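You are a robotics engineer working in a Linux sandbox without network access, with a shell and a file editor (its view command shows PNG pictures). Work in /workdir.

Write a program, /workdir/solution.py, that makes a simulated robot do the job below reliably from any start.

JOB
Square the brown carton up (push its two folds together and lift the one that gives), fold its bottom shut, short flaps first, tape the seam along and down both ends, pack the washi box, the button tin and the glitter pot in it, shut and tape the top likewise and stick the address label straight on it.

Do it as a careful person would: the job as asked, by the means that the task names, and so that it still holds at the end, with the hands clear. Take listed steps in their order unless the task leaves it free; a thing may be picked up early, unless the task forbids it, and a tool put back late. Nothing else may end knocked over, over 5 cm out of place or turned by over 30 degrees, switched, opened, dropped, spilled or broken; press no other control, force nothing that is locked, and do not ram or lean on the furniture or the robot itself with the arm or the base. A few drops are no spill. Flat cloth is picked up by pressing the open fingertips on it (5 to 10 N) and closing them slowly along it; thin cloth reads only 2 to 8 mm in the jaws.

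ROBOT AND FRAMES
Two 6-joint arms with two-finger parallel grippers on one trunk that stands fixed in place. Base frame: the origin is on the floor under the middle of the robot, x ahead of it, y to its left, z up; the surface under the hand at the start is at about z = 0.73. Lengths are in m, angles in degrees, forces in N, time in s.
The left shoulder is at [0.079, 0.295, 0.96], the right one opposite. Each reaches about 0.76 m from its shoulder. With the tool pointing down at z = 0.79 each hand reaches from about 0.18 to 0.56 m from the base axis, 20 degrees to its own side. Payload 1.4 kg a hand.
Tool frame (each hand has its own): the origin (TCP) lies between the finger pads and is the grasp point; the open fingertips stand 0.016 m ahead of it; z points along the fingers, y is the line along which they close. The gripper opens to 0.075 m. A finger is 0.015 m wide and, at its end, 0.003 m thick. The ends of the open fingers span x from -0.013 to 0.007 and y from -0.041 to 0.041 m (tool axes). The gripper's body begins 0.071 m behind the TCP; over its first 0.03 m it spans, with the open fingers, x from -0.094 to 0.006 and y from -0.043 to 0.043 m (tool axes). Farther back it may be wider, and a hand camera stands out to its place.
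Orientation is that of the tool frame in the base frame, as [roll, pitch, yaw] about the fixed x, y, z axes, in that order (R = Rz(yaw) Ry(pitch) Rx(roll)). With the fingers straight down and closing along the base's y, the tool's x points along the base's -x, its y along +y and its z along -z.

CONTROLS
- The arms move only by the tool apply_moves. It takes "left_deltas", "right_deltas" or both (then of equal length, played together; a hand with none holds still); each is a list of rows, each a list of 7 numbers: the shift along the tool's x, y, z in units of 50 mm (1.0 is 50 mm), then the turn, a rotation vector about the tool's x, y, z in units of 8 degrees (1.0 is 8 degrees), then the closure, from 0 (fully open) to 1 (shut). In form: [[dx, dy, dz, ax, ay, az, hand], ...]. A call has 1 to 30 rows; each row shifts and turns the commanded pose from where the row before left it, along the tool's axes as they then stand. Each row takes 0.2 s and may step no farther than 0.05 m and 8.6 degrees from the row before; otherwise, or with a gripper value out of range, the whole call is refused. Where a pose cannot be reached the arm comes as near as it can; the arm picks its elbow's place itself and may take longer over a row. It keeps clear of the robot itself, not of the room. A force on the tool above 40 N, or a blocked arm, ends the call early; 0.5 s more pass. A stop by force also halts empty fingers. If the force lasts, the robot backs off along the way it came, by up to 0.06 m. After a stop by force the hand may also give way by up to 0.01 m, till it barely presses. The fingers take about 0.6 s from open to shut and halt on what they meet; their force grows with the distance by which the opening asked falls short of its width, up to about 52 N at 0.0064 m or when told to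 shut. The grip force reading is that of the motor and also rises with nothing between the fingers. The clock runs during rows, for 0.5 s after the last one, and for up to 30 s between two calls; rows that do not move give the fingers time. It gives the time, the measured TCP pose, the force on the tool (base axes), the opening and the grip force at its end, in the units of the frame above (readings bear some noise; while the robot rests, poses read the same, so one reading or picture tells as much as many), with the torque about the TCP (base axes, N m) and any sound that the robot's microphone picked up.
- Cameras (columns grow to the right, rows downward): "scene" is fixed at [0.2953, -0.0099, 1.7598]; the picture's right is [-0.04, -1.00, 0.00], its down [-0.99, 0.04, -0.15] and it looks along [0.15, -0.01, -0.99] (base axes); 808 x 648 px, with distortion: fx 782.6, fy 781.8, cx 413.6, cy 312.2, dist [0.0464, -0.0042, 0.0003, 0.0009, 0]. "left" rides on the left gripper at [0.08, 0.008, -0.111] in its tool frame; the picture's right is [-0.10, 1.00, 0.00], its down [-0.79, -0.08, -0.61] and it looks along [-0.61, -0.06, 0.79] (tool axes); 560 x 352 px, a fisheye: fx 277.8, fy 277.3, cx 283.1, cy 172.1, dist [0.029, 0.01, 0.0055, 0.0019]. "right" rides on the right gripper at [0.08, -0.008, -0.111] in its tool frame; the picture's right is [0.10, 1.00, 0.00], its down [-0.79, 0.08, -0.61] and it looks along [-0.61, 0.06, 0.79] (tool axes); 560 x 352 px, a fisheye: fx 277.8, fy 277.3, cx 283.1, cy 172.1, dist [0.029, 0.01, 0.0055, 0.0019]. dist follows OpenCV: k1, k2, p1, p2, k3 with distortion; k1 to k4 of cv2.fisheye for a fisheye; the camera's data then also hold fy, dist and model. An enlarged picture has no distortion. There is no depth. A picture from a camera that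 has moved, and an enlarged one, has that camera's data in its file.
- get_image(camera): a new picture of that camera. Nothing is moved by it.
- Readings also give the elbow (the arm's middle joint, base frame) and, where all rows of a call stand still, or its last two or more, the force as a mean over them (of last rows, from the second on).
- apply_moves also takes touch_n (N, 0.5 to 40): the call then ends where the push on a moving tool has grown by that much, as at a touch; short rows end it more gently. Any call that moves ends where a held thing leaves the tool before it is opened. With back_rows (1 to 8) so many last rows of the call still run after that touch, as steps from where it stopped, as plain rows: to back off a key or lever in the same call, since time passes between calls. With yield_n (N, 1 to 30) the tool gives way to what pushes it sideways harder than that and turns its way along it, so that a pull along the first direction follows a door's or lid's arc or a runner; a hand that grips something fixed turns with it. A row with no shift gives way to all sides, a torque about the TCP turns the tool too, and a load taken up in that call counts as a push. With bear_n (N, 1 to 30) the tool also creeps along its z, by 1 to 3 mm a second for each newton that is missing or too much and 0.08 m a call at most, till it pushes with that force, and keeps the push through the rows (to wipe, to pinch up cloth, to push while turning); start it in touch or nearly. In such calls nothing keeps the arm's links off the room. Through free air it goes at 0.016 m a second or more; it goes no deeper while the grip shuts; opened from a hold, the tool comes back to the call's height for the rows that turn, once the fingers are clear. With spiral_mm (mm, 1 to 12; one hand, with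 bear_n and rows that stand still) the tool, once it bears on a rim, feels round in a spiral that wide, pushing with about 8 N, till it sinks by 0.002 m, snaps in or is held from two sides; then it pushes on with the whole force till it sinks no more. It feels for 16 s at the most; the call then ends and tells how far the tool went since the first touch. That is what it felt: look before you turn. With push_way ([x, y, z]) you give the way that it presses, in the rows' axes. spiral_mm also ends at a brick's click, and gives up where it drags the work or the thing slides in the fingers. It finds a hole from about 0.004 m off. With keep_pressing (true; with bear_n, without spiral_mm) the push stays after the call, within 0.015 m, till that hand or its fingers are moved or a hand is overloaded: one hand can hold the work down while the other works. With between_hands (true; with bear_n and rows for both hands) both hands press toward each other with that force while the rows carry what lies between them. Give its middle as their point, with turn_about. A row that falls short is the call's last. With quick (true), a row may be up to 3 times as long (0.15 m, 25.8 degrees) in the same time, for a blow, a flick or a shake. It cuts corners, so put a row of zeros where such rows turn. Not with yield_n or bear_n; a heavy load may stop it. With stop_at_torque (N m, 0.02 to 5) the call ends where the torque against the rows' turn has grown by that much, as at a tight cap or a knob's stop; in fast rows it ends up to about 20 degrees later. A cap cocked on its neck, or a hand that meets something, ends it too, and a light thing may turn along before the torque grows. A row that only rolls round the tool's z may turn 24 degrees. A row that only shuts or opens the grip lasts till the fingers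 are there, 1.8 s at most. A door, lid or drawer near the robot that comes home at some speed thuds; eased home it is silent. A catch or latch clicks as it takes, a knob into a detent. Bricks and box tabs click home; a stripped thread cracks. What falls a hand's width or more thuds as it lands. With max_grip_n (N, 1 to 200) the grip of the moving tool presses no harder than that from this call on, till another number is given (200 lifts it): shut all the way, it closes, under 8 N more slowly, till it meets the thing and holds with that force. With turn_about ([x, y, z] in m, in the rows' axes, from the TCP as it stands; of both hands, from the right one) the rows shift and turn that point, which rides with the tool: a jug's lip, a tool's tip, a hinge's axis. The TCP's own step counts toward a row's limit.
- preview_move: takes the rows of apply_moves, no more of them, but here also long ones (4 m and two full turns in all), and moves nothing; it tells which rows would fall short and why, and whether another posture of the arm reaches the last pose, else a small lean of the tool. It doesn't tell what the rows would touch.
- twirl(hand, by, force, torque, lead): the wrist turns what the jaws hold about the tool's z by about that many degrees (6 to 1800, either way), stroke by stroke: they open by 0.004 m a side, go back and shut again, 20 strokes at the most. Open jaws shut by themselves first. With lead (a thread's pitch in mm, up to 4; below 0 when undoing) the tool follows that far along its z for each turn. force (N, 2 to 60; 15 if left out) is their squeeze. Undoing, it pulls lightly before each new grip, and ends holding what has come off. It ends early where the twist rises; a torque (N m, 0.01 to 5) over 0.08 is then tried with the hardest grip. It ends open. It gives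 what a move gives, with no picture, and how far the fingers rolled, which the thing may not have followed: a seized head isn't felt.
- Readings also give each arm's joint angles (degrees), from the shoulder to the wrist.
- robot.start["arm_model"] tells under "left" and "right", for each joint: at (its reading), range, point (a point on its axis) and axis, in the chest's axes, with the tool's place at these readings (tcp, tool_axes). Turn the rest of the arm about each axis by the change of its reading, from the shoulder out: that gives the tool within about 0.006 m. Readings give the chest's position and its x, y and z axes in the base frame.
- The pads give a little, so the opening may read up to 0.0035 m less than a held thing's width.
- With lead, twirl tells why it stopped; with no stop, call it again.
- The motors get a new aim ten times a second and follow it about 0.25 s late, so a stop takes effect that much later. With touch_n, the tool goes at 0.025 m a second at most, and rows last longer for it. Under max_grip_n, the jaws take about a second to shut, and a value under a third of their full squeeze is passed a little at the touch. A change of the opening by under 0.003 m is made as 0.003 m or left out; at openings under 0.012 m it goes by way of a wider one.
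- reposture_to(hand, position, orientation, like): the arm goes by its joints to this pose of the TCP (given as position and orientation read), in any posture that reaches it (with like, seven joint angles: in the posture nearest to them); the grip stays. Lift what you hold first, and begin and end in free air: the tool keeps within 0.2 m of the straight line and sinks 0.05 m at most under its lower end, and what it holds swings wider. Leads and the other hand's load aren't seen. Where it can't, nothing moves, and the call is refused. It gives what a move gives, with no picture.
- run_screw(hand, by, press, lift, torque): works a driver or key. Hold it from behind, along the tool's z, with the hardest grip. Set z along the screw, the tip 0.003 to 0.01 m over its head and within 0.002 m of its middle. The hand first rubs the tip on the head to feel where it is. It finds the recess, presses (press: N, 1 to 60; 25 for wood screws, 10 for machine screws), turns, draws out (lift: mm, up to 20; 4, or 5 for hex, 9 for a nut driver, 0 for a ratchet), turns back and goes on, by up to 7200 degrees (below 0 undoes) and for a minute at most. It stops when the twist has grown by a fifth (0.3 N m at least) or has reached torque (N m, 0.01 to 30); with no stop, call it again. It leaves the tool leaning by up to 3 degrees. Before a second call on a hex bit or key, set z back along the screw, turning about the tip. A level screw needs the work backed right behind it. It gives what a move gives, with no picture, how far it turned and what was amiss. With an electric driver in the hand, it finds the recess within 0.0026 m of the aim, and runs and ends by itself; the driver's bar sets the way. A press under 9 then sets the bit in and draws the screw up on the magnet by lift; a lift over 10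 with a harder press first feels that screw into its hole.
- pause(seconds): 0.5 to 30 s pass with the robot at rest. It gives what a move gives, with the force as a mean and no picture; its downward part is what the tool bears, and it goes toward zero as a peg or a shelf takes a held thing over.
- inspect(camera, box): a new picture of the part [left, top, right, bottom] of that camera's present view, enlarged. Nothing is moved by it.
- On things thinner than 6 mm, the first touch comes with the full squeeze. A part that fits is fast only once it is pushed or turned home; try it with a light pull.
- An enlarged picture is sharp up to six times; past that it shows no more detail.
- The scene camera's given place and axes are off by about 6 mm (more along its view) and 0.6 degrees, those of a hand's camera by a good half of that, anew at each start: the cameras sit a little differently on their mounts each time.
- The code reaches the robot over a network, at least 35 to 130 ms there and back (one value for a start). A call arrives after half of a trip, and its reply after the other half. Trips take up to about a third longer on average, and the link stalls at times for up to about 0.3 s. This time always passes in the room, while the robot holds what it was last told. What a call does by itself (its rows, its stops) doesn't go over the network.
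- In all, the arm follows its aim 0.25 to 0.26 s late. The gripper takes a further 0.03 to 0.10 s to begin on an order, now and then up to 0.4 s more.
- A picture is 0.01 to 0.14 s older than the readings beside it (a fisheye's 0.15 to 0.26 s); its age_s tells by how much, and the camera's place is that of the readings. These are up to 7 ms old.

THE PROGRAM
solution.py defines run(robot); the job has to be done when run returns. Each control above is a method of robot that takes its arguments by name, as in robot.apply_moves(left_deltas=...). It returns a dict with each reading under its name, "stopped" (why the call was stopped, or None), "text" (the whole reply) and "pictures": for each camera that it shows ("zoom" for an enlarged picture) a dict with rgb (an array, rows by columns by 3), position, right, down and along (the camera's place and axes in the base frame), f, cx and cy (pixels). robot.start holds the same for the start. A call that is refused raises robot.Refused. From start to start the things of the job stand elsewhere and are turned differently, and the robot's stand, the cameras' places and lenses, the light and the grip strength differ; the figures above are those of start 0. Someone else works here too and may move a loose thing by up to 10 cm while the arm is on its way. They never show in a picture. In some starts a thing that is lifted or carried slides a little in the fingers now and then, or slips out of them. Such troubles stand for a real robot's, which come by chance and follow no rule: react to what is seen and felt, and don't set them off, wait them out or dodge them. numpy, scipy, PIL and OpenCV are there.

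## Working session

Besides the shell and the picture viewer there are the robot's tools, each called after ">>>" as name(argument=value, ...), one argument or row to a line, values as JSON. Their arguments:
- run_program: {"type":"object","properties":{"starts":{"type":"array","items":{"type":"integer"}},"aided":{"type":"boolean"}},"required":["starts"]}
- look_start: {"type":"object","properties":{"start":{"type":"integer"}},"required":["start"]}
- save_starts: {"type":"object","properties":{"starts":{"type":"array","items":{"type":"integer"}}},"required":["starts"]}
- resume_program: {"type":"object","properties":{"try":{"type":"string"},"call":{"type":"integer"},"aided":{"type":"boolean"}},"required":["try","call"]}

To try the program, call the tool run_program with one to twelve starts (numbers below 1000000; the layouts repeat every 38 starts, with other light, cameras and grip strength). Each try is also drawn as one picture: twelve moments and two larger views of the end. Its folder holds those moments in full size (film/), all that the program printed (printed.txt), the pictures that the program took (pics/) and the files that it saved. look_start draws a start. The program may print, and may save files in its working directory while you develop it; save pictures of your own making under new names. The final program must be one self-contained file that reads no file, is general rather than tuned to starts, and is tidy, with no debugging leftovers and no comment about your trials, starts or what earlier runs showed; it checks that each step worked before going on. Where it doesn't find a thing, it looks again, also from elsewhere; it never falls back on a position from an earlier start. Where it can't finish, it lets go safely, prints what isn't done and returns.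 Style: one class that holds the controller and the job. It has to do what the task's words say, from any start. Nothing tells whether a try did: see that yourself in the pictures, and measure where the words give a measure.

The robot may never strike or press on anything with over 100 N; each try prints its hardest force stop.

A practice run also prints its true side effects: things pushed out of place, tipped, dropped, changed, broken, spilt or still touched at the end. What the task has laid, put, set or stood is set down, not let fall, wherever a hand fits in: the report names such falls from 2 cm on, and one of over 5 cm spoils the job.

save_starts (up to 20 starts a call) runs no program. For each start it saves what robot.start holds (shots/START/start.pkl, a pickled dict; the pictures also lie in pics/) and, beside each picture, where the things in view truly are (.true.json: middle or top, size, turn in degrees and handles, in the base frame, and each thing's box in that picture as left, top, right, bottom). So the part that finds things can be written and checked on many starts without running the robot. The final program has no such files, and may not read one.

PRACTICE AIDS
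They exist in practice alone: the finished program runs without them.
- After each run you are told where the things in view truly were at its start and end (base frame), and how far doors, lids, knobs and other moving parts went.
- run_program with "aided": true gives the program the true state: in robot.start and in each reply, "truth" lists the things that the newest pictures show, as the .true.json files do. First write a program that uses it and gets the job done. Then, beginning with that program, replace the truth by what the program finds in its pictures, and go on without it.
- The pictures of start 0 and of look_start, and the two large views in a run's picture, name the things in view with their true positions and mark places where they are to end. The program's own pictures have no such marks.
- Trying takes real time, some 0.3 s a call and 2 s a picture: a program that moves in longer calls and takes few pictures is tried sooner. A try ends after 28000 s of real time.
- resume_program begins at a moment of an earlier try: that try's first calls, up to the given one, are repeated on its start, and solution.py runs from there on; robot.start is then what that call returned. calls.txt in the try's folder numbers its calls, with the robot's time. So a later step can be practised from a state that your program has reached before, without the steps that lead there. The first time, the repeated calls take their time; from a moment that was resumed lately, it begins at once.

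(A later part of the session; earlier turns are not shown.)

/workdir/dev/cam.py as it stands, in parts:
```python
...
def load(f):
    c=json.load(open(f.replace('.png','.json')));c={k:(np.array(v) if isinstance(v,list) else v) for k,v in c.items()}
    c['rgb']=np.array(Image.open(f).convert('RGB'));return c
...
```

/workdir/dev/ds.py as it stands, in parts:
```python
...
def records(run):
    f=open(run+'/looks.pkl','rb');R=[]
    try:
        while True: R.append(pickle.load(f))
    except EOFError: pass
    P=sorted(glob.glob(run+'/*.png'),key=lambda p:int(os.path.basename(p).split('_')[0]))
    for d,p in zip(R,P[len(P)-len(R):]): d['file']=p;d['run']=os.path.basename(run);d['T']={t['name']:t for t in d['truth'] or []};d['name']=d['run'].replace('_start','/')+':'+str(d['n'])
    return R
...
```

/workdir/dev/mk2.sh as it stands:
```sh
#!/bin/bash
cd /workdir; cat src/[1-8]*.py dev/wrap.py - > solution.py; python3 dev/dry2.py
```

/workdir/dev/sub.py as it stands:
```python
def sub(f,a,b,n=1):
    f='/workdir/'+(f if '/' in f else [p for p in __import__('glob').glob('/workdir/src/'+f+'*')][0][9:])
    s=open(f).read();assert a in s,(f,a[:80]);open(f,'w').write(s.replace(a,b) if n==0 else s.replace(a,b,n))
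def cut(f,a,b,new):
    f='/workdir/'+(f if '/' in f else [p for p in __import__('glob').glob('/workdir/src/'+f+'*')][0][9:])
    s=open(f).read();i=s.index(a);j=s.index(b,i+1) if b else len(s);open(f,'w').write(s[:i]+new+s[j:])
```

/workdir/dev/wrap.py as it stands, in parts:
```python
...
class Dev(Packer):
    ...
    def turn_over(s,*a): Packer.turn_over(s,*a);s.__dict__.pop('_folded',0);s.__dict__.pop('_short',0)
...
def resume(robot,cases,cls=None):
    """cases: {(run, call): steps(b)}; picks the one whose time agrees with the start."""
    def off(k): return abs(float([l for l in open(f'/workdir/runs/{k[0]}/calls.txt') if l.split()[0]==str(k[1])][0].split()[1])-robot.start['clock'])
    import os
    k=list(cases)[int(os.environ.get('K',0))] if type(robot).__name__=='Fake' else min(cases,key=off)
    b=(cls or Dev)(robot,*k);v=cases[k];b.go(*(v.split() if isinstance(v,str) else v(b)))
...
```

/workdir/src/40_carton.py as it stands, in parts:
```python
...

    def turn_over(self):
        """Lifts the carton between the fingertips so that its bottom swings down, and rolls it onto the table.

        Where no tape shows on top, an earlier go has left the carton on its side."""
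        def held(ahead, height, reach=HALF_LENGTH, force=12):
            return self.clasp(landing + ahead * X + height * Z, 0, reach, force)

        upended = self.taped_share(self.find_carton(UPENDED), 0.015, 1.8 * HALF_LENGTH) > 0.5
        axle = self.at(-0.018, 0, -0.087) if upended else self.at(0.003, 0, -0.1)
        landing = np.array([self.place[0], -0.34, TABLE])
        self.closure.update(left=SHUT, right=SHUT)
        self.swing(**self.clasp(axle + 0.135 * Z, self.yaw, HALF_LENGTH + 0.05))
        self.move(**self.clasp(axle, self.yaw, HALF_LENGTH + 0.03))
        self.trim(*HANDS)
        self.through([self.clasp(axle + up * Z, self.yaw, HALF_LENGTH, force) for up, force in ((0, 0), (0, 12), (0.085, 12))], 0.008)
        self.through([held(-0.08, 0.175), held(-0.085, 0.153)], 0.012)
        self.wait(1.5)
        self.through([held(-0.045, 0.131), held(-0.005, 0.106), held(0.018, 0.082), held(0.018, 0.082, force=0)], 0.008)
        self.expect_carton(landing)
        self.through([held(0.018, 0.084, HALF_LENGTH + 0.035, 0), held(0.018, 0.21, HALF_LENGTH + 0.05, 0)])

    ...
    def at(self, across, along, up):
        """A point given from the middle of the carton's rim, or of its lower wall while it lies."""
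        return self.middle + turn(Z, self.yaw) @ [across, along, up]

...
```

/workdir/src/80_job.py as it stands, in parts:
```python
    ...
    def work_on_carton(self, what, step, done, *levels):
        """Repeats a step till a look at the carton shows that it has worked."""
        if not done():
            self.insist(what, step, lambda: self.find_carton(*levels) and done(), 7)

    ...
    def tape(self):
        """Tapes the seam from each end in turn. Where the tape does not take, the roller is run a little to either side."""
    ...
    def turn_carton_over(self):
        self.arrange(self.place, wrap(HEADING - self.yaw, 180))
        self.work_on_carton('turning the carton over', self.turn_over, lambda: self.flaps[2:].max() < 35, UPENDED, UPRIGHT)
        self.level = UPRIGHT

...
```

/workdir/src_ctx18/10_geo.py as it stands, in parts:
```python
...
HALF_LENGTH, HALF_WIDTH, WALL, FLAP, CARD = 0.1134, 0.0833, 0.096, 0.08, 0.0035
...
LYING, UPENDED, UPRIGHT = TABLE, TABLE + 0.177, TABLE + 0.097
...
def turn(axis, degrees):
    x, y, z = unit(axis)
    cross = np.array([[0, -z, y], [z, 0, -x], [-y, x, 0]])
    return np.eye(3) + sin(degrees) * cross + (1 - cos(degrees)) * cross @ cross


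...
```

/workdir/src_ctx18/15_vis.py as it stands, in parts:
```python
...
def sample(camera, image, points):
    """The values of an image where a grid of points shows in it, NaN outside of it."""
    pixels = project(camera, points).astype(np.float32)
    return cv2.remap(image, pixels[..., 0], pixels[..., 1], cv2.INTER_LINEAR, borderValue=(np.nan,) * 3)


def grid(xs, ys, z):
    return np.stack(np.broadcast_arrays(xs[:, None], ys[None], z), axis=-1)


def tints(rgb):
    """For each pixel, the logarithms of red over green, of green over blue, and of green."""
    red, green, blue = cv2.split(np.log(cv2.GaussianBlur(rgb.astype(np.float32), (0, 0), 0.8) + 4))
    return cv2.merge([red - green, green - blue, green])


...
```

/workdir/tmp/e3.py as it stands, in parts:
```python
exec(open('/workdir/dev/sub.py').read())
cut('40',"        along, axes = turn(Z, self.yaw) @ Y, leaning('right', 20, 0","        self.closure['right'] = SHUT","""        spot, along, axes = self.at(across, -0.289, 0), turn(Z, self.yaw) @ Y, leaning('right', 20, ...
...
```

```bash
cd /workdir; cat dev/mont.py; python3 dev/mont.py 112_start170 "film/*[019]_[678]*" 3 640; cat dev/turnstat.py; grep -h "turn_over:th [lr]" runs/112_start16[0-79]/log.txt | sed 's/\[ */[/g; s/  */ /g' | awk '{print $1,$4,$8,$9,$10,$11,$15,$16,$17,$18}' | paste - - | awk 'NR%4==1||NR%4==2' 
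```

```text
import sys,glob,os
from PIL import Image, ImageDraw
# usage: mont.py run pattern [cols] [width]
def last(): return sorted(glob.glob('/workdir/runs/*'),key=lambda p:int(os.path.basename(p).split('_')[0]))[-1]
run=sys.argv[1]
run=last() if run=='L' else glob.glob(f'/workdir/runs/{run}*')[0]
fs=[]
for p in sys.argv[2].split(','): fs+=sorted(glob.glob(f'{run}/{p}'))
cols=int(sys.argv[3]) if len(sys.argv)>3 else 2
w=int(sys.argv[4]) if len(sys.argv)>4 else 700
if len(sys.argv)>5: fs=eval('fs['+sys.argv[5]+']')
ims=[Image.open(f).convert('RGB') for f in fs]
ims=[i.resize((w,int(i.height*w/i.width)),Image.LANCZOS) for i in ims]
rows=[ims[i:i+cols] for i in range(0,len(ims),cols)]
H=sum(max(i.height for i in r) for r in rows)
W=Image.new('RGB',(w*cols,H));y=0;k=0
for r in rows:
    for j,i in enumerate(r):
        W.paste(i,(j*w,y));ImageDraw.Draw(W).text((j*w+3,y+3),os.path.basename(fs[k]),fill=(255,255,0));k+=1
    y+=max(i.height for i in r)
W.save('/workdir/tmp/m.png');print(run,len(fs),W.size)
/workdir/runs/112_start170 3 (1920, 400)
import re,glob,sys
for d in sorted(glob.glob('runs/*')):
    n=int(d.split('/')[1][:3])
    if n<int(sys.argv[1]): continue
    try: L=[re.sub(r'\[ +','[',re.sub(r' +',' ',l)).strip() for l in open(d+'/log.txt')]
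    except: continue
    seq=[];car=None;on=False
    for l in L:
        if l.startswith('carton'):
            if seq: print(d[5:],car.split('err')[-1].rsplit(']',1)[0]+']',' '.join(seq),'->',l[7:24]);seq=[]
            car=l;on=False
        m=re.match(r'(\d+) \d+ (\w+):\w+ (\w) \[.*?\] e \[(.*?)\].*F \[(.*?)\]',l)
        if m:
            on=m.group(2)=='turn_over'
            if on: fy=m.group(5).split()[1];ey=m.group(4).split()[1]
        m=re.match(r'wall \S+ B \[(.*?)\] T \[(.*?)\] \[(.*?)\] (\S+) (\S+)',l)
        if m and on: seq.append(f"{m.group(5)}/{m.group(3).split(',')[2][2:]}({ey})")
313 l e [0 -4 -3] F [-3 8 -3]	313 r e [8 2 -6] F [5 -8 -1]
314 l e [-10 -1 1] F [2 5 1]	314 r e [13 2 -1] F [-3 -3 0]
389 l e [-2 -4 -5] F [-4 9 -3]	389 r e [11 0 -4] F [5 -9 -4]
390 l e [-11 4 -3] F [-1 8 2]	390 r e [16 1 1] F [-1 -7 0]
357 l e [1 -3 -3] F [-2 7 -3]	357 r e [6 3 -5] F [3 -6 0]
358 l e [-8 -2 4] F [1 6 3]	358 r e [10 8 4] F [0 -5 1]
288 l e [-2 -5 -5] F [-2 10 -3]	288 r e [10 2 -4] F [6 -9 -2]
289 l e [-9 1 -1] F [1 8 2]	289 r e [13 6 4] F [0 -7 0]
296 l e [0 -3 -3] F [-3 8 -4]	296 r e [6 2 -5] F [2 -9 0]
297 l e [-9 -1 2] F [0 8 2]	297 r e [12 7 4] F [2 -7 1]
300 l e [1 -6 -1] F [-3 7 -4]	300 r e [6 4 -3] F [3 -7 0]
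301 l e [-7 -6 6] F [1 6 2]	301 r e [9 9 5] F [1 -5 1]
307 l e [-3 -5 -3] F [-2 8 -4]	307 r e [10 0 -6] F [3 -8 -4]
308 l e [-10 2 0] F [2 8 3]	308 r e [14 2 1] F [0 -8 0]
409 l e [2 -4 -1] F [-3 7 -4]	409 r e [5 2 -3] F [2 -9 0]
410 l e [-7 -1 3] F [0 7 2]	410 r e [9 4 3] F [0 -6 1]
```

View /workdir/tmp/m.png

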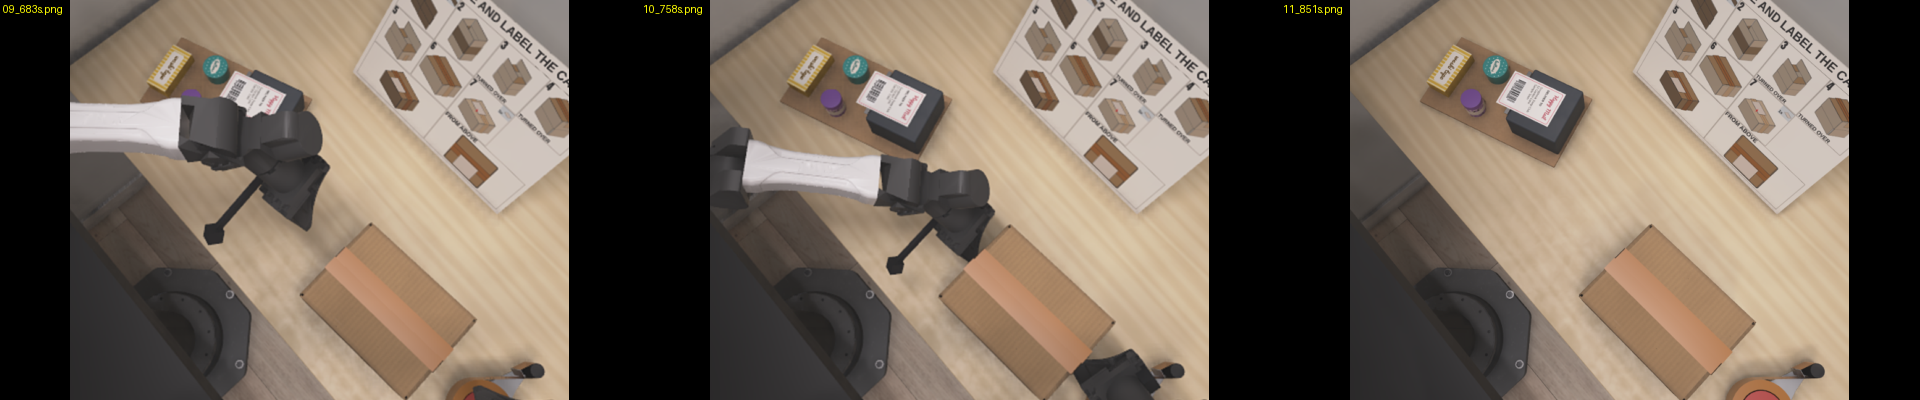

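```bash
cd /workdir; cat > tmp/e.py <<'EOF'
exec(open('dev/sub.py').read())
sub('40','def turn_over(self):','def turn_over(self, offset):')
sub('40','"""Lifts the carton between the fingertips so that its bottom swings down, and rolls it onto the table.','"""Lifts the carton between the fingertips, off its middle, so that its bottom swings down, and rolls it onto the table.')
sub('40','self.at(-0.018, 0, -0.087) if upended','self.at(-offset, 0, -0.087) if upended')
sub('80',"""        self.work_on_carton('turning the carton over', self.turn_over, lambda: self.flaps[2:].max() < 35, UPENDED, UPRIGHT)
""","""        offsets = iter((0.018, 0.03, 0.04, 0.05) * 2)
        self.work_on_carton('turning the carton over', lambda: self.turn_over(next(offsets)),
                            lambda: self.flaps[2:].max() < 35, UPENDED, UPRIGHT)
""")
EOF
python3 tmp/e.py; cat > tmp/m.py <<'EOF'
def run(robot):
    resume(robot,{('112_start170',333):'find_carton turn_carton_over'})
EOF
export OMP_NUM_THREADS=1; dev/mk2.sh < tmp/m.py; cat src/70_label.py; dev/sm 112_start162 | tail -32 | cut -c1-150
```

```text
dry ok 0 calls 0 s

    # The label

    def pinch(self, middle, yaw, way, tilt, shift):
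        """The pose that holds a label by its free end, which points toward yaw - 90, shifted in the label's axes."""
        frame = turn(Z, yaw)
        axes = frame @ turn(Y, -way.slope * np.sign(way.side)) @ turn(X, -tilt) @ turn(Z, way.side) @ axes_from(Y, way.flip * X)
        return tip(middle + frame @ (shift + [0.018 * sin(way.side), -0.041 - 0.007 * abs(sin(way.side)), 0]), axes)

    def peeling(self, way):
        """Poses above the label's free end, before it, on it, and on the way off the feeder."""
        back = -0.04 * turn(Z, 0.7 * way.side) @ Y
        return [self.pinch(*self.label, way, way.tilt, shift) for shift in (
            back + 0.09 * Z, back, 0 * Z, 0.02 * Z - 0.004 * Y, 0.05 * Z - 0.012 * Y, 0.1 * Z - 0.02 * Y)]

    def laying(self, middle, yaw, way):
        """Poses that lower the drooping label till its far half lies flat."""
        way = way._replace(slope=6 * (abs(way.side) > 45))
        return [self.pinch(middle, yaw, way, tilt, back * Y + up * Z) for back, up, tilt in (
            (0.02, 0.11, 15), (0.018, 0.06, 15), (0.012, 0.04, 20), (0.005, 0.022, 28), (0, 0.009, 33))]

    def plan_laying(self, way, place):
        """Cost, yaw and side of the seam of the best way to lay the label on the carton at a place, and the pinning hand's roll."""
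        other, choices = HANDS[way.hand == 'left'], [(np.inf,)]
        for yaw, flap in product(self.yaw + np.arange(0, 360, 10), (np.sign(way.side),) if abs(way.side) > 25 else (1, -1)):
            middle = np.r_[place[:2], UPRIGHT] + flap * LABEL_OFFSET * turn(Z, yaw) @ X
            poses = self.laying(middle, yaw, way)
            reach = min(margin(way.hand, *pose) for pose in poses[::2])
            if reach > 9 and SIDE[way.hand] * poses[-1][1][1, 2] < -0.3 and clearance(*poses[-1], self.others('carton')) > 0.02:
                room, roll = max((gap(poses[-1], pressing(other, middle + 0.035 * turn(Z, yaw) @ Y, roll)), roll) for roll in (-70, 0, 70))
                if room > 0.01:
                    choices.append((abs(wrap(yaw - self.yaw, 180)) / 10 - min(reach, 25) / 2, yaw, flap, roll))
        return min(choices)

    def plan_label(self):
        """The way in which to pinch the label, the carton's place meanwhile, and how to lay the label there."""
        takes = []
        for way in map(Pinch._make, product(HANDS, range(-100, 101, 10), (0, 8, 16), range(0, 71, 10), (1, -1))):
            if abs(way.side) < 25 or way.flip == np.sign(way.side):
                reach = min(margin(way.hand, *pose) for pose in self.peeling(way)[1:4])
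                if reach > 3:
                    steep = np.interp(way.tilt, [0, 18, 50, 70], [18, 0, 32, 120])
                    takes.append((0.4 * abs(way.side) + steep + 2 * way.slope - 2 * min(reach, 12), way))
        for (_, way), y in product(sorted(takes), (self.place[1], -0.25, -0.32, -0.38)):
            place = np.array([self.place[0], y, TABLE])
            blocks = Block(place + WALL * Z, 0, (0.3, 0.3, WALL)), self.things['leaflet'], self.things['wall']
            if min(clearance(*pose, blocks) for pose in self.peeling(way)[1:3]) > 0.015:
                cost, *laying = self.plan_laying(way, place)
                if laying:
                    return way, place, laying
        raise RuntimeError('the label is out of reach')

    def peel_label(self, way):
        poses = self.peeling(way)
        self.closure[way.hand] = 0.47
        self.travel(way.hand, *poses[0])
        self.move(0.02, **{way.hand: poses[1]})
        self.trim(way.hand)
        self.trim(way.hand)
        self.move(0.008, **{way.hand: poses[2]})
        self.grip(**{way.hand: SHUT})
        self.move(0.008, **{way.hand: poses[3:]})

    def lay_label(self, way, yaw, flap, roll):
        """Lays the label on a long flap, straightens it, pins it with the other hand and lets go."""
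        hand, other, yaw = way.hand, HANDS[way.hand == 'left'], yaw + wrap(self.yaw - yaw, 180)
        frame = turn(Z, yaw)
        middle = self.middle + 0.004 * Z + flap * LABEL_OFFSET * frame @ X
        poses = self.laying(middle, yaw, way)
        self.travel(hand, *poses[0])
        self.move(0.015, **{hand: poses[1]})
        self.trim(hand)
        self.move(0.008, **{hand: poses[2:]})
        for _ in range(3):
            seen, turned = fit_label(self.look(middle, 0.3), [middle], yaw) or (middle, yaw)
            if abs(turned - yaw) < 2 and np.linalg.norm(seen - middle) < 0.006:
                break
            position, axes = self.goal[hand]
            back = turn(Z, yaw - turned)
            self.move(0.008, 3, **{hand: (middle + back @ (position - seen), back @ axes)})
        self.pin_label(other, middle, frame, roll)
        self.grip(**{hand: 0.85})
        self.shift(0.008, **{hand: frame @ turn(Z, way.side / 2) @ [0, -0.04, 0.012]})
        self.shift(**{hand: frame @ turn(Z, way.side) @ [0, -0.03, 0.08]})
        self.park(hand)
        self.press_label(other, middle, frame, roll)

    def pin_label(self, hand, middle, frame, roll):
        position, axes = pressing(hand, middle + 0.035 * frame @ Y, roll)
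        self.closure[hand] = SHUT
        self.travel(hand, position + 0.04 * Z, axes)
        self.trim(hand)
        self.move(0.008, **{hand: [(position, axes), (position, axes, -12 * Z)]})

    def press_label(self, hand, middle, frame, roll):
        """Dabs the label down all over, from its pinned end on."""
        self.lift(0.014, hand)
        dabs = []
        for row, along in enumerate(np.linspace(0.046, -0.046, 6)):
            for across in np.array([-0.024, 0, 0.024]) * (-1) ** row:
                position, axes = pressing(hand, middle + frame @ [across, along, 0], roll)
                dabs += [(position + up * Z, axes, -force * Z) for up, force in ((0.014, 0), (0, 12), (0, 12), (0.014, 0))]
        self.move(0.012, **{hand: dabs})
        self.label_pressed = True
        self.lift(0.08, hand)

    def find_laid_label(self):
        """The middle and yaw of the label on the carton, or None."""
        self.find_carton()
        for camera in self.views(self.middle):
            seen = fit_label(camera, [self.at(flap * LABEL_OFFSET, 0, 0.004) for flap in (1, -1)], self.yaw)
            if seen:
                return seen
        return None

    def stick_label(self):
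        def attempt():
            if self.laid_label:
                middle, yaw = self.laid_label
                hand = HANDS[int(middle[1] < 0)]
                self.pin_label(hand, middle, turn(Z, yaw), 0)
                return self.press_label(hand, middle, turn(Z, yaw), 0)
            self.find_label()
            way, place, (yaw, *laying) = self.plan_label()
            for spot in (self.place, place):
                self.arrange(spot, wrap(yaw - self.yaw, 180))
            self.find_label()
            self.peel_label(way)
            return self.lay_label(way, yaw, *laying)

        def stuck():
            self.laid_label = self.find_laid_label()
            self.label_pressed &= bool(self.laid_label)
            return self.label_pressed

        self.insist('sticking the label on', attempt, stuck)
        if abs(self.laid_label[1] - self.yaw) > 8:
            print('The label lies askew.')
571 1023 fold_long:mo r [467 -81 817] e [7 7 12] [3 -1 0] F [1 1 7] o 0 m 37 the right forearm leant on something, up to 10 N:
572 1025 fold_long:mo r [483 -131 946] e [3 5 -1] [1 1 -1] F [2 0 -2] o 0 m 15 the right forearm leant on something, up to 8 N:
 carton T [447 -146] 12 90 [88 88 56 52] err [1 2] 0.4
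 gun flat [354 -650] 23 err [10 6 0] 1 0
 carton T [447 -145] 12 90 [86 88 54 52] err [1 2] 0.4
 held [-1 1] 0.0 err [0 3] -0.0
 gun flat [352 -647] 22 err [8 9 0] 0 0
 carton T [447 -143] 13 90 [90 90 84 82] err [0 2] 0.4
 taped True [1.0, 1.0, 1.0] 0
 carton T [437 -150] -48 90 [86 90 88 90] err [1 1] 1.0
 carton T [442 -154] 46 90 [90 90 90 90] err [1 1] 0.6
 carton T [449 -146] 16 90 [90 90 90 90] err [1 2] 0.7
 gun flat [360 -646] 24 err [10 5 0] 1 0
 carton T [450 -146] 16 90 [90 90 90 90] err [2 2] 1.2
 held [7 -6] -0.9 err [2 2] -0.4
 gun flat [358 -642] 22 err [8 9 0] -1 0
 carton T [457 -151] 16 90 [90 90 90 90] err [1 1] 0.2
 taped True [1.0, 1.0, 1.0] 0
 label [569 354] 6 0.69 err [-5 4 0] 0.6
 label plan left -30 0 20 -1 [442 -150] [226. -1. 70.]
 carton T [442 -140] 43 90 [90 90 90 90] err [2 2] 0.6
 label [569 354] 6 0.69 err [-5 4 0] 0.6
 LABEL (([-10, 6]), (6.1)) 0.58 true [-9 1 9] 4.4 9
 LABEL (([3, 0]), (1.7)) 0.55 true [3 -5 11] -0.6 13
 carton T [434 -181] 59 90 [90 90 90 88] err [2 1] 1.3
 LABEL None -0.55 true [15 56 -62] -3.3 76
 LABEL (([256, 163]), (-199.8)) 0.63 true [15 56 -62] -3.3 76
 carton T [434 -182] 59 90 [90 90 90 88] err [3 0] 0.9
 carton T [442 -157] 65 90 [86 90 90 88] err [1 1] 0.8
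 gun flat [356 -649] 24 err [10 5 0] 1 0
 gun flat [360 -649] 24 err [14 5 0] 1 0
 gun flat [403 -500] 0 err [2 -2 0] 1 0
```

```bash
cd /workdir; n=$(grep "peel_lab" runs/112_start162/log.txt | head -1 | awk '{print $1}'); dev/lg2 112_start162 $n $((n+36)) 150; python3 dev/mont.py 112_start162 "pics/*" 3 640 -- 2>/dev/null; ls runs/112_start162/pics | tail -24 | grep png | tr '\n' ' '; sed -n '/^def pressing/,/^$/p;/^def gap/,/^$/p' src/10_geo.py
```

```text
727 1321 peel_labe:mo l [552 270 813] e [-2 0 2] [-1 1 0] F [0 -1 2] o 40 m 15 
728 1321 peel_labe:tr l [556 269 809] e [2 -1 -2] [0 0 0] F [-5 5 2] o 40 m 15 
729 1322 peel_labe:tr l [552 271 807] e [-1 1 -4] [0 1 0] F [5 -4 -2] o 40 m 15 
730 1324 peel_labe:mo l [559 312 810] e [-5 4 -1] [1 0 1] F [4 -3 -2] o 40 m 16 
731 1325 peel_labe:gr l [560 312 814] e [-4 4 3] [2 0 0] F [4 -3 0] o 5 m 16 
732 1328 peel_labe:mo l [568 279 870] e [2 -10 -41] [-8 0 0] F [3 2 -19] o 3 m 15 
733 1333 travel:sw l [463 -87 941] e [4 5 -4] [1 2 2] F [0 0 3] o 0 m 24 
wall 90 B [90,90,90,90] T [90,90,90,90] [0.432,-0.184,0.738] -31.0 90
734 1334 lay_label:mo l [458 -88 893] e [0 2 -2] [1 1 1] F [0 1 3] o 0 m 24 
735 1335 lay_label:tr l [458 -90 893] e [0 1 -2] [0 0 0] F [-2 1 2] o 0 m 24 
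736 1338 lay_label:mo l [445 -81 849] e [-1 -3 5] [-2 -1 -1] F [-1 0 -3] o 0 m 19 
737 inspect scene [384, 192, 614, 388]
LABEL (array([-10, 6]), np.float64(6.1)) 0.58 true [-9 1 9] 4.4 9
738 1339 lay_label:mo l [461 -83 851] e [3 -1 7] [-1 -2 1] F [-4 2 1] o 0 m 12 
739 inspect scene [384, 192, 614, 388]
LABEL (array([3, 0]), np.float64(1.7)) 0.55 true [3 -5 11] -0.6 13
740 1344 travel:sw r [489 -139 884] e [-3 3 -1] [0 0 1] F [-7 -1 -1] o 0 m 28 
741 1345 travel:mo r [488 -138 876] e [-5 4 1] [0 0 1] F [0 0 2] o 0 m 30 
742 1346 pin_label:tr r [492 -140 873] e [-1 1 -2] [0 0 0] F [-6 -2 0] o 0 m 30 
743 1348 pin_label:mo r [489 -145 827] e [-3 -3 -8] [-1 1 0] F [0 1 11] o 0 m 38 
744 1349 lay_label:gr l [459 -84 850] e [0 -2 6] [-1 -1 0] F [0 -1 -1] o 12 m 12 
745 1351 lay_label:sh l [442 -48 858] e [2 -2 2] [0 -1 0] F [3 -3 -2] o 12 m 9 
746 1352 lay_label:sh l [437 -20 941] e [4 -3 5] [-1 -2 0] F [-1 -1 -2] o 12 m 5 
747 1356 park:sw l [284 287 1043] e [4 -2 3] [0 -1 -2] F [-1 0 -3] o 12 m 25 
748 1357 press_lab:li r [496 -142 841] e [4 -1 -8] [0 -1 0] F [1 0 -2] o 0 m 35 
749 1364 press_lab:mo r [473 -154 843] e [17 -88 -6] [-1 0 -11] F [6 2 -1] o 0 m 39 
750 1370 press_lab:mo r [487 -114 825] e [32 -48 -24] [-2 1 -6] F [-5 -3 11] o 0 m 35 
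wall 90 B [90,90,90,90] T [90,90,90,90] [0.432,-0.183,0.738] -31.0 90
751 1377 press_lab:mo r [445 -129 834] e [-11 -64 -15] [-1 0 -7] F [2 0 -2] o 0 m 41 
wall 90 B [90,90,90,90] T [90,90,90,90] [0.432,-0.182,0.738] -32.0 90
752 1384 press_lab:mo r [449 -98 843] e [-6 -32 -6] [-1 1 -3] F [5 3 0] o 0 m 39 
753 1390 press_lab:mo r [434 -91 827] e [-21 -25 -22] [-2 1 -1] F [0 -1 12] o 0 m 41 
754 1394 press_lab:mo r [458 -68 841] e [2 -2 -8] [-1 0 0] F [1 0 -4] o 0 m 36 
755 1395 press_lab:li r [462 -65 923] e [7 0 -6] [0 -1 0] F [1 0 -2] o 0 m 19 
756 1400 park:sw r [8 -593 1036] e [0 3 -4] [1 0 -1] F [0 -3 2] o 0 m 32 
757 inspect scene [299, 102, 752, 488]
carton T [434 -181] 59 90 [90 90 90 88] err [2 1] 1.3
758 inspect scene [282, 51, 808, 498]
LABEL None -0.55 true [15 56 -62] -3.3 76
759 1407 travel:sw r [348 -173 1050] e [-2 4 -5] [1 0 0] F [-2 -2 -4] o 75 m 21 
760 pause 0.5
761 get_image right
762 1415 park:sw r [7 -591 1034] e [-1 5 -6] [1 1 1] F [0 3 -3] o 75 m 32 
LABEL (array([256, 163]), np.float64(-199.8)) 0.63 true [15 56 -62] -3.3 76
763 inspect scene [326, 88, 773, 468]
carton T [434 -182] 59 90 [90 90 90 88] err [3 0] 0.9
783_zoom.png 784_zoom.png 796_zoom.png 798_zoom.png 817_zoom.png 818_zoom.png 821_right.png 823_zoom.png 831_zoom.png 835_right.png 840_right.png 855_right.png def pressing(hand, point, roll):
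    """The steepest pose in which the fingertips reach down on a point."""
    poses = [tip(point, leaning(hand, 0, lean, bearing(point - BASE[hand])) @ turn(Z, roll)) for lean in range(10, 66, 5)]
    return next((pose for pose in poses if min(margin(hand, pose[0] + up * Z, pose[1]) for up in (-0.01, 0.04)) > 5), poses[-1])

def gap(pose, other):
    """The least gap between two hands."""
    apart = np.linalg.norm(balls(*pose)[:, None] - balls(*other), axis=-1)
    return (apart - HAND_BALLS[:, 3] - HAND_BALLS[:, 3:]).min()
```

>>> resume_program(
  try="112_start170",
  call=333,
  aided=true,
)

```text
start 170: the program ran to its end; ended at 853 s after 78 calls; force stops 0; side effects: none; picture: runs/128_start170/film.png
truly, at the start (base frame, m): brown carton middle [0.516, -0.13, 0.732], turned -99.0 degrees; washi box middle [0.482, 0.313, 0.75], turned -162.0 degrees; brown carton inside top [0.475, -0.123, 0.813], turned -99.0 degrees; button tin middle [0.554, 0.25, 0.752], turned -149.0 degrees; glitter pot middle [0.47, 0.218, 0.761], turned -159.0 degrees; address label middle [0.553, 0.124, 0.811], turned -159.0 degrees; brown carton left bottom flap middle [0.437, -0.087, 0.738], turned to 0.0 degrees (shut 90.0, open 0.0); brown carton front bottom flap middle [0.429, -0.116, 0.732], turned to 0.0 degrees (shut 90.0, open 0.0); card mat middle [0.528, 0.192, 0.733], turned -159.0 degrees; brown carton back bottom flap middle [0.403, -0.273, 0.741], turned to 0.0 degrees (shut 90.0, open 0.0); label feeder middle [0.562, 0.1, 0.773], turned -159.0 degrees; brown carton left wall middle [0.521, -0.1, 0.738], turned to 2.0 degrees (shut 90.0, open 0.0); brown carton back wall middle [0.49, -0.288, 0.741], turned to 178.0 degrees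 (shut 90.0, open 0.0); brown carton left top flap middle [0.605, -0.114, 0.738], turned to 0.0 degrees (shut 90.0, open 0.0); brown carton front top flap middle [0.604, -0.144, 0.732], turned to 0.0 degrees (shut 90.0, open 0.0); brown carton back top flap middle [0.578, -0.302, 0.741], turned to 0.0 degrees (shut 90.0, open 0.0)
truly, at the end (base frame, m): brown carton middle [0.543, -0.333, 0.859], turned 94.0 degrees; washi box middle [0.482, 0.314, 0.75], turned -162.0 degrees; brown carton inside top [0.462, -0.338, 0.901], turned 94.0 degrees; button tin middle [0.554, 0.25, 0.752], turned -149.0 degrees; glitter pot middle [0.47, 0.218, 0.761], turned -159.0 degrees; address label middle [0.554, 0.126, 0.811], turned -159.0 degrees; card mat middle [0.528, 0.192, 0.733], turned -159.0 degrees; label feeder middle [0.563, 0.101, 0.773], turned -159.0 degrees
truly, parts that move: brown carton left bottom flap turns from 90 (shut) to 0 (open) degrees: 0 at the start, 0 to 136.5 on the way, 89.8 at the end; brown carton front bottom flap turns from 90 (shut) to 0 (open) degrees: 0 at the start, -1.5 to 90.3 on the way, 90.1 at the end; brown carton back bottom flap turns from 90 (shut) to 0 (open) degrees: 0 at the start, -19.4 to 90.3 on the way, 90.1 at the end; brown carton left wall turns from 90 (shut) to 0 (open) degrees: 2 at the start, 2 to 135 on the way, 89.2 at the end; brown carton back wall turns from 90 (shut) to 0 (open) degrees: 178 at the start, 45 to 178 on the way, 90.8 at the end; brown carton left top flap turns from 90 (shut) to 0 (open) degrees: 0 at the start, 0 to 2.9 on the way, 1.5 at the end; brown carton front top flap turns from 90 (shut) to 0 (open) degrees: 0 at the start, -20.6 to 1.3 on the way, -5 at the end; brown carton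 back top flap turns from 90 (shut) to 0 (open) degrees: 0 at the start, -0.5 to 18.2 on the way, 6.3 at the end
STOP turning the carton over did not work
```

```bash
cd /workdir; python3 dev/turnstat.py 128; grep -c offsets solution.py; dev/lg2 128_start170 344 353 130 | grep -v wall;  python3 dev/mont.py 112_start162 "pics/725*png,pics/737*png,pics/739*png,pics/757*png" 4 480
```

```text
128_start170  [0 1] 90/982(7) 88/974(13) 90/901(2) 90/901(0) -> B [464 -336] 5 90
128_start170  [0 0] 90/978(6) 88/974(12) 90/901(1) -> B [460 -338] 5 90
128_start170  [1 2] 94/983(3) 93/972(12) 90/901(1) -> B [460 -337] 5 89
128_start170  [1 1] 93/984(5) 91/974(12) 90/901(2) -> B [459 -336] 4 89
128_start170  [0 2] 93/983(4) 91/972(12) 90/901(2) -> B [461 -338] 4 90
128_start170  [0 0] 92/978(6) 89/97(10) 90/901(1) -> B [459 -338] 4 91
128_start170  [0 1] 91/979(7) 88/972(11) 90/901(2) -> B [462 -337] 4 90
2
344 678 park:sw l [283 287 1042] e [4 -1 2] [-1 0 0] F [2 0 2] o 0 m 25 
344 678 park:sw r [8 -590 1035] e [0 6 -5] [1 0 1] F [-1 -3 2] o 0 m 32 
345 inspect scene [228, 185, 772, 648]
carton B [464 -336] 5 90 [90 90 90 90] err [1 1] 0.6
346 inspect scene [235, 186, 778, 648]
carton B [463 -336] 5 90 [90 90 90 90] err [0 0] 1.0
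347 685 turn_over:sw l [450 -173 945] e [-2 0 -1] [1 0 0] F [-8 6 -2] o 0 m 20 
347 685 turn_over:sw r [478 -499 942] e [-2 0 -4] [-1 0 -1] F [-3 4 0] o 0 m 8 
348 686 turn_over:mo l [453 -191 810] e [-1 3 -1] [1 1 0] F [0 0 1] o 0 m 39 
348 686 turn_over:mo r [480 -475 812] e [2 4 1] [0 -1 -1] F [-7 6 0] o 0 m 4 
349 687 turn_over:tr l [454 -194 812] e [1 -1 1] [0 0 0] F [-3 3 2] o 0 m 40 
349 687 turn_over:tr r [476 -476 807] e [-3 3 -4] [1 0 -1] F [7 -5 -1] o 0 m 7 
350 692 turn_over:th l [452 -232 894] e [-4 -8 -2] [-1 0 -1] F [5 0 -3] o 0 m 11 
350 692 turn_over:th r [478 -443 892] e [2 6 -4] [1 -1 0] F [5 -10 -1] o 0 m 2 
351 694 turn_over:th l [354 -230 883] e [-11 -4 0] [0 2 -1] F [5 1 0] o 0 m 54 
351 694 turn_over:th r [370 -442 889] e [5 12 6] [3 0 -1] F [0 -5 2] o 0 m 2 
352 pause 1.5
353 702 turn_over:th l [467 -230 812] e [-1 -3 0] [-1 0 0] F [4 -3 -1] o 0 m 9 
353 702 turn_over:th r [468 -452 809] e [0 1 -3] [0 0 1] F [2 -2 1] o 0 m 4 Traceback (most recent call last):
    fh = fp.fileno()
         ^^^^^^^^^
AttributeError: '_idat' object has no attribute 'fileno'

During handling of the above exception, another exception occurred:

Traceback (most recent call last):
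  File "/workdir/dev/mont.py", line 21, in <module>
    W.save('/workdir/tmp/m.png');print(run,len(fs),W.size)
    ~~~~~~^^^^^^^^^^^^^^^^^^^^^^
ValueError: cannot write empty image
```

```bash
cd /workdir; sed -n '/^def tape_cover/,/^def /p' src/16_fit.py src/15_vis.py; sed -n '/def taped_share/,$p' src/50_tape.py; ls runs/112_start162/pics | grep png | tail -30 | tr '\n' ' '; ls runs/128_start170/pics | grep png| tr '\n' ' '; python3 dev/mont.py 128_start170 "pics/*png" 3 560 0:3
```

```text
def tape_cover(camera, points):
    """In what share of its length a strip of points shows the width of the tape, which is warmer in colour than card."""
    warmth = sample(camera, camera['tints'], points)[..., :2].sum(axis=-1)
    return np.mean((warmth > np.percentile(warmth, 35, axis=0) + 0.1).mean(axis=0) > 0.25)


def hues(camera):
    def taped_share(self, camera, start, end):
        """How much of a stretch shows tape. It is measured from the carton's right edge: down the end below zero, else along the seam."""
        way = np.arange(start, end, 0.002)
        points = grid(np.arange(-0.06, 0.061, 0.002), np.maximum(way, 0) - HALF_LENGTH, np.minimum(way, 0))
        return tape_cover(camera, self.middle + points @ turn(Z, self.yaw).T)

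    def half_taped(self):
        """Whether tape runs without a gap up the right end and along the shut seam to its middle."""
        scene = self.find_carton()
        side = self.peek('right', self.at(0, -HALF_LENGTH, -0.01), self.at(-0.01, -HALF_LENGTH - 0.16, 0.11))
        return (self.taped_share(side, -0.036, 0.026) > 0.92
                and max(self.taped_share(camera, 0.015, HALF_LENGTH) for camera in (side, scene)) > 0.95)
621_zoom.png 641_zoom.png 646_right.png 648_zoom.png 654_zoom.png 658_right.png 691_zoom.png 695_right.png 703_zoom.png 712_zoom.png 720_zoom.png 724_right.png 726_zoom.png 732_zoom.png 736_right.png 768_zoom.png 772_right.png 774_zoom.png 783_zoom.png 784_zoom.png 796_zoom.png 798_zoom.png 817_zoom.png 818_zoom.png 821_right.png 823_zoom.png 831_zoom.png 835_right.png 840_right.png 855_right.png 381_zoom.png 382_zoom.png 392_zoom.png 393_zoom.png 404_zoom.png 405_zoom.png 416_zoom.png 417_zoom.png 428_zoom.png 429_zoom.png 439_zoom.png 440_zoom.png 451_zoom.png 452_zoom.png 463_zoom.png /workdir/runs/128_start170 3 (1680, 449)
```

View /workdir/tmp/m.png

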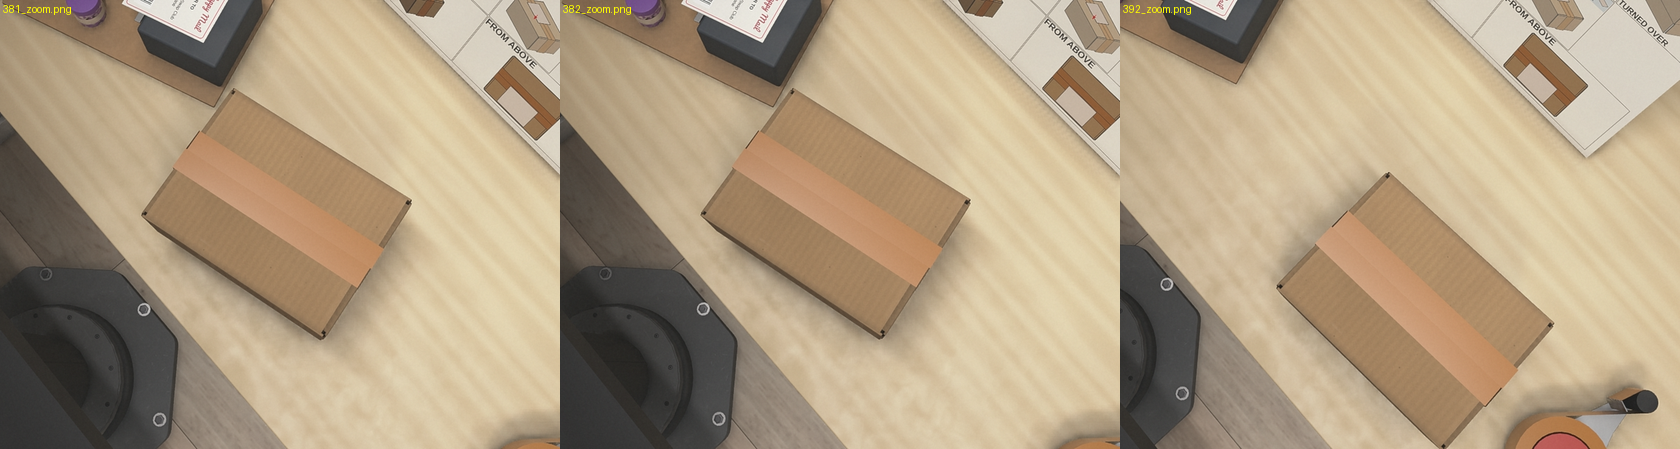

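```bash
cd /workdir; cat dev/ds.py; cat src/15_vis.py; grep -h "taped" runs/1{05,06,12}*/log.txt | awk '{print $2,$3,$4,$5}' | sort | uniq -c | sort -k1nr
```

```text
# dataset access: for d in looks('076*','find_carton'): d['camera'] (developed), d['T'] (truth by name)
import sys,glob,pickle,os,json,time
sys.path.insert(0,'/workdir/dev');import cam
from PIL import Image
for _f in sorted(glob.glob('/workdir/src/1*.py')): exec(open(_f).read())
np.set_printoptions(precision=3,suppress=True,linewidth=200)
def records(run):
    f=open(run+'/looks.pkl','rb');R=[]
    try:
        while True: R.append(pickle.load(f))
    except EOFError: pass
    P=sorted(glob.glob(run+'/*.png'),key=lambda p:int(os.path.basename(p).split('_')[0]))
    for d,p in zip(R,P[len(P)-len(R):]): d['file']=p;d['run']=os.path.basename(run);d['T']={t['name']:t for t in d['truth'] or []};d['name']=d['run'].replace('_start','/')+':'+str(d['n'])
    return R
def looks(pattern='*',by=None):
    for run in sorted(glob.glob('/workdir/data/'+pattern)):
        R=records(run);W={}
        for d in R:
            if by and not any(b in list(dict.fromkeys(d['by']))[:2] for b in by.split()): continue
            k=d['cam']
            if k not in W: W[k]=(d.get('wood') or {}).get(k)
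            if W[k] is None: W[k]=table_tint(cam.load(R[0]['file'] if k=='scene' else f'{run}/000_{k}.png'))
            c=cam.load(d['file']);c['position']=c['position']-(d.get('eye_error') if k=='scene' and d.get('eye_error') is not None else 0);c['tints']=tints(c['rgb'])-W[k];d['camera']=c
            yield d
def draw(c,parts,color=(0,255,0),im=None):
    im=c['rgb'].copy() if im is None else im
    for p in parts: cv2.polylines(im,[cv2.convexHull((project(c,p)*16).astype(np.int32))],True,color,1,cv2.LINE_AA,4)
    return im
def crop(im,c,parts,pad=25):
    u=project(c,np.vstack(parts));m=(u.min(0)+u.max(0))/2;h=(u.max(0)-u.min(0)).max()/2+pad
    return cv2.getRectSubPix(im,(int(2*h),int(2*h)),tuple(map(float,m)))
def show(ims,cols=5,w=380,names=None):
    ims=[cv2.resize(i,(w,int(w*i.shape[0]/i.shape[1])),interpolation=cv2.INTER_AREA) for i in ims];h=max(i.shape[0] for i in ims)
    W=np.zeros((h*((len(ims)+cols-1)//cols),w*cols,3),np.uint8)
    for k,i in enumerate(ims):
        if names: cv2.putText(i,names[k],(2,12),0,0.42,(255,255,0))
        W[k//cols*h:k//cols*h+i.shape[0],k%cols*w:k%cols*w+w]=i
    Image.fromarray(W).save('/workdir/tmp/m.png')
def true_rim(T,z):
    c=[];ref=T['brown carton inside']['top'] if 'brown carton inside' in T else None
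    if 'brown carton inside' in T: t=T['brown carton inside'];c=[(np.array(t['top']),t['yaw'])]
    W={n:np.array(t['centre']) for n,t in T.items() if n=='brown carton' or n.startswith('brown') and(n.endswith('wall') or n.endswith('flap'))}
    if ref is None: ref=np.mean(list(W.values()),0)
    for n,t in T.items():
        if n=='brown carton': yaw=t['yaw'];d=0.0817*turn(Z,yaw)@Y
        elif n.startswith('brown') and n.endswith('wall'):
            v=np.array(t['centre'])-t['pivot'];yaw=np.degrees(np.arctan2(v[1],v[0]));d=turn(Z,yaw)@Y*(0.0817 if 'back' in n else 0.1117);yaw+=0 if 'back' in n else 90
        else: continue
        c.append((min((np.array(t['centre'])+k*d for k in(1,-1)),key=lambda p:np.linalg.norm((p-ref)[:2])),yaw))
    if not c: return np.full(3,np.nan),np.nan
    return np.r_[np.mean([p for p,_ in c],0)[:2],z],wrap(c[0][1]+90,180)
def overlay(c,parts,col=(0,255,0),im=None):
    im=c['rgb'].copy() if im is None else im;im[cv2.morphologyEx(render(c,parts),cv2.MORPH_GRADIENT,np.ones((2,2)))>0]=col;return im
def board(d):
    t=d['all']['address label'];return [cuboid(np.r_[t['centre'][:2],MAT]+turn(Z,t['yaw'])@[0,-0.072,0],t['yaw'],(.2,.35,.006))]
def shot(s,k='scene'):
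    c=cam.load(f'/workdir/shots/{s}/pics/000_{k}.png');c['tints']=tints(c['rgb'])-table_tint(c)
    return c,{t['name']:t for q in('left','right','scene') for t in json.load(open(f'/workdir/shots/{s}/pics/000_{q}.true.json'))['things']},{t['name'] for t in json.load(open(f'/workdir/shots/{s}/pics/000_{k}.true.json'))['things']}
def states(run):
    f=open(glob.glob(f'/workdir/runs/{run}/state.pkl')[0],'rb');R={}
    try:
        while True: n,d,r=pickle.load(f);d['now']=r;R[n]=d
    except EOFError: pass
    return R
def rpose(r,h): return np.array(r[h+'_position']),Rotation.from_euler('xyz',r[h+'_orientation'],degrees=True).as_matrix()
mm=lambda v:np.round(np.array(v)*1000).astype(int)


def project(camera, points):
    way = np.asarray(points, float) - camera['position']
    x, y, z = (way @ camera[axis] for axis in ('right', 'down', 'along'))
    k, z = camera.get('dist'), np.maximum(z, 0.01)
    if camera.get('model') == 'fisheye':
        radius = np.hypot(x, y) + 1e-9
        angle = np.arctan2(radius, z)
        scale = angle * np.polyval([*k[::-1], 1], angle**2) / radius
    else:
        square = (x * x + y * y) / z**2
        scale = (1 if k is None else 1 + k[0] * square + k[1] * square**2) / z
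    return np.stack([camera['cx'] + camera['f'] * scale * x, camera['cy'] + camera.get('fy', camera['f']) * scale * y], axis=-1)


def sample(camera, image, points):
    """The values of an image where a grid of points shows in it, NaN outside of it."""
    pixels = project(camera, points).astype(np.float32)
    return cv2.remap(image, pixels[..., 0], pixels[..., 1], cv2.INTER_LINEAR, borderValue=(np.nan,) * 3)


def grid(xs, ys, z):
    return np.stack(np.broadcast_arrays(xs[:, None], ys[None], z), axis=-1)


def tints(rgb):
    """For each pixel, the logarithms of red over green, of green over blue, and of green."""
    red, green, blue = cv2.split(np.log(cv2.GaussianBlur(rgb.astype(np.float32), (0, 0), 0.8) + 4))
    return cv2.merge([red - green, green - blue, green])


def table_tint(camera):
    seen = sample(camera, tints(camera['rgb']), grid(np.arange(0.37, 0.72, 0.005), np.arange(-0.7, 0.42, 0.005), TABLE))
    seen = seen[seen[..., 2] > np.nanpercentile(seen[..., 2], 90) - 0.6]
    tint = np.median(seen, axis=0)
    for _ in range(8):
        tint = np.median(seen[np.linalg.norm(seen[:, :2] - tint[:2], axis=1) < 0.08], axis=0)
    return tint


def steps(profile, width):
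    """For each place of a profile, the mean of the values after it less that of the ones before."""
    return ndimage.correlate1d(profile, np.repeat([-1, 1], width) / width, mode='nearest')


def wood_end(camera, edge):
    """How far to the left a picture shows the table."""
    ys = np.arange(0.2, 0.7, 0.004)
    seen = sample(camera, camera['tints'], grid(np.arange(edge, edge + 0.4, 0.004), ys, TABLE))
    wood = (abs(seen[..., 0] + seen[..., 1]) < 0.09) & (seen[..., 2] > -0.5)
    return ys[wood.sum(axis=0) > 10].max(initial=0)


def find_room(camera, left_view):
    """The table's front edge, and the wall and the standing leaflet as blocks."""
    xs, ys = np.arange(0.1, 1.0, 0.004), np.arange(-0.5, 0.7, 0.004)
    seen = sample(camera, camera['tints'], grid(xs, ys, TABLE))
    warmth, light = seen[..., 0] + seen[..., 1], seen[..., 2]
    rise = np.nan_to_num(steps(light.T, 3).T.clip(-0.2, 0.2) * (ndimage.shift(warmth, (-3, 0), order=0) > -0.1))
    edge = xs[np.argmax(rise[:, ys < 0.4].sum(axis=1) * (xs > 0.16) * (xs < 0.42))]
    wall = max(0.41, wood_end(camera, edge), wood_end(left_view, edge) - 0.025)
    white = (warmth < -0.15) & (light > -0.45) & (abs(xs - edge - 0.475) < 0.155)[:, None] & (ys < wall - 0.25)
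    parts, _ = ndimage.label(ndimage.binary_opening(white, np.ones((3, 3))))
    rows, columns = np.nonzero(parts == np.argmax(np.bincount(parts.ravel())[1:]) + 1)
    hull = cv2.approxPolyDP(cv2.convexHull(np.float32([xs[rows], ys[columns]]).T.copy()), 0.008, True)[:, 0]
    left, right = max(zip(hull, np.roll(hull, -1, axis=0)), key=lambda ends: ends[0][1] - ends[1][1])
    yaw = np.degrees(np.arctan2(right[0] - left[0], left[1] - right[1]))
    leaflet = Block(np.r_[left, TABLE + 0.28] + turn(Z, yaw) @ [0.12, -0.21, 0], yaw, (0.22, 0.42, 0.28))
    return edge, Block(np.array([0.5, wall + 0.06, 1.5]), 0, (1.5, 0.2, 1)), leaflet
     78 True [1.0, 1.0, 1.0]
      4 False [0.0] 0 
      3 True [1.0, 1.0, 0.66]
      2 False [0.0] 12 
      2 False [0.45] 0 
      2 False [0.61] 0 
      2 False [0.87] 0 
      1 False [0.0] -12 
      1 False [0.0] -24 
      1 False [0.0] 24 
      1 False [0.29] 24 
      1 False [0.32] 12 
      1 False [0.35] 0 
      1 False [0.39] 0 
      1 False [0.42] 0 
      1 False [0.52] 0 
      1 False [0.71] 0 
      1 False [0.74] 0 
      1 False [0.81] 0 
      1 False [0.94, 0.08, 0.02]
      1 False [0.9] 0 
      1 True [0.94, 1.0, 0.98]
      1 True [0.97, 1.0, 1.0]
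      1 True [1.0, 1.0, 0.02]
      1 True [1.0, 1.0, 0.14]
      1 True [1.0, 1.0, 0.32]
      1 True [1.0, 1.0, 0.38]
      1 True [1.0, 1.0, 0.44]
      1 True [1.0, 1.0, 0.62]
      1 True [1.0, 1.0, 0.64]
      1 True [1.0, 1.0, 0.88]
      1 True [1.0, 1.0, 0.92]
      1 True [1.0, 1.0, 0.94]
```

```bash
cd /workdir; cat dev/keep.sh; ls data | wc -l; cat > tmp/t.py <<'EOF'
exec(open('dev/ds.py').read())
import matplotlib; matplotlib.use('Agg'); import matplotlib.pyplot as P
D=[]
for run in sorted(glob.glob('data/1*'))+sorted(glob.glob('data/09*')):
    R=records(run);want={}
    for a,b in zip(R,R[1:]):
        if 'half_taped' in a['by'] and 'half_taped' in b['by'] and b['cam']=='right': want[a['n']]=want[b['n']]=b
    if not want: continue
    for d in R:
        if d['n'] not in want: continue
        b=want[d['n']];k=d['cam'];c=cam.load(d['file']);c['position']=c['position']-(d['eye_error'] if k=='scene' else 0);t=tints(c['rgb'])
        way=np.arange(0.015 if k=='scene' else -0.036,HALF_LENGTH,0.002)
        pts=grid(np.arange(-0.06,0.061,0.002),np.maximum(way,0)-HALF_LENGTH,np.minimum(way,0))
        D.append((d['name'],k,sample(c,t,b['middle']+pts@turn(Z,b['yaw']).T),sample(c,c['rgb'].astype(np.float32),b['middle']+pts@turn(Z,b['yaw']).T),d['wood'][k]))
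pickle.dump(D,open('tmp/tape.pkl','wb'));print(len(D))
EOF
export OMP_NUM_THREADS=1; sed -i '/matplotlib/d' tmp/t.py; time python3 tmp/t.py
```

```text
#!/bin/bash
# copy the pictures and look records of new runs to data/
cd /workdir; mkdir -p data
for d in runs/*; do b=$(basename $d); [ -s $d/looks.pkl ] && [ -d $d/pics ] && [ ! -d data/$b ] && { mkdir data/$b; cp $d/looks.pkl $d/pics/* data/$b/; }; done; du -sh data
94
180
real	0m6.037s
user	0m4.721s
sys	0m0.769s
```

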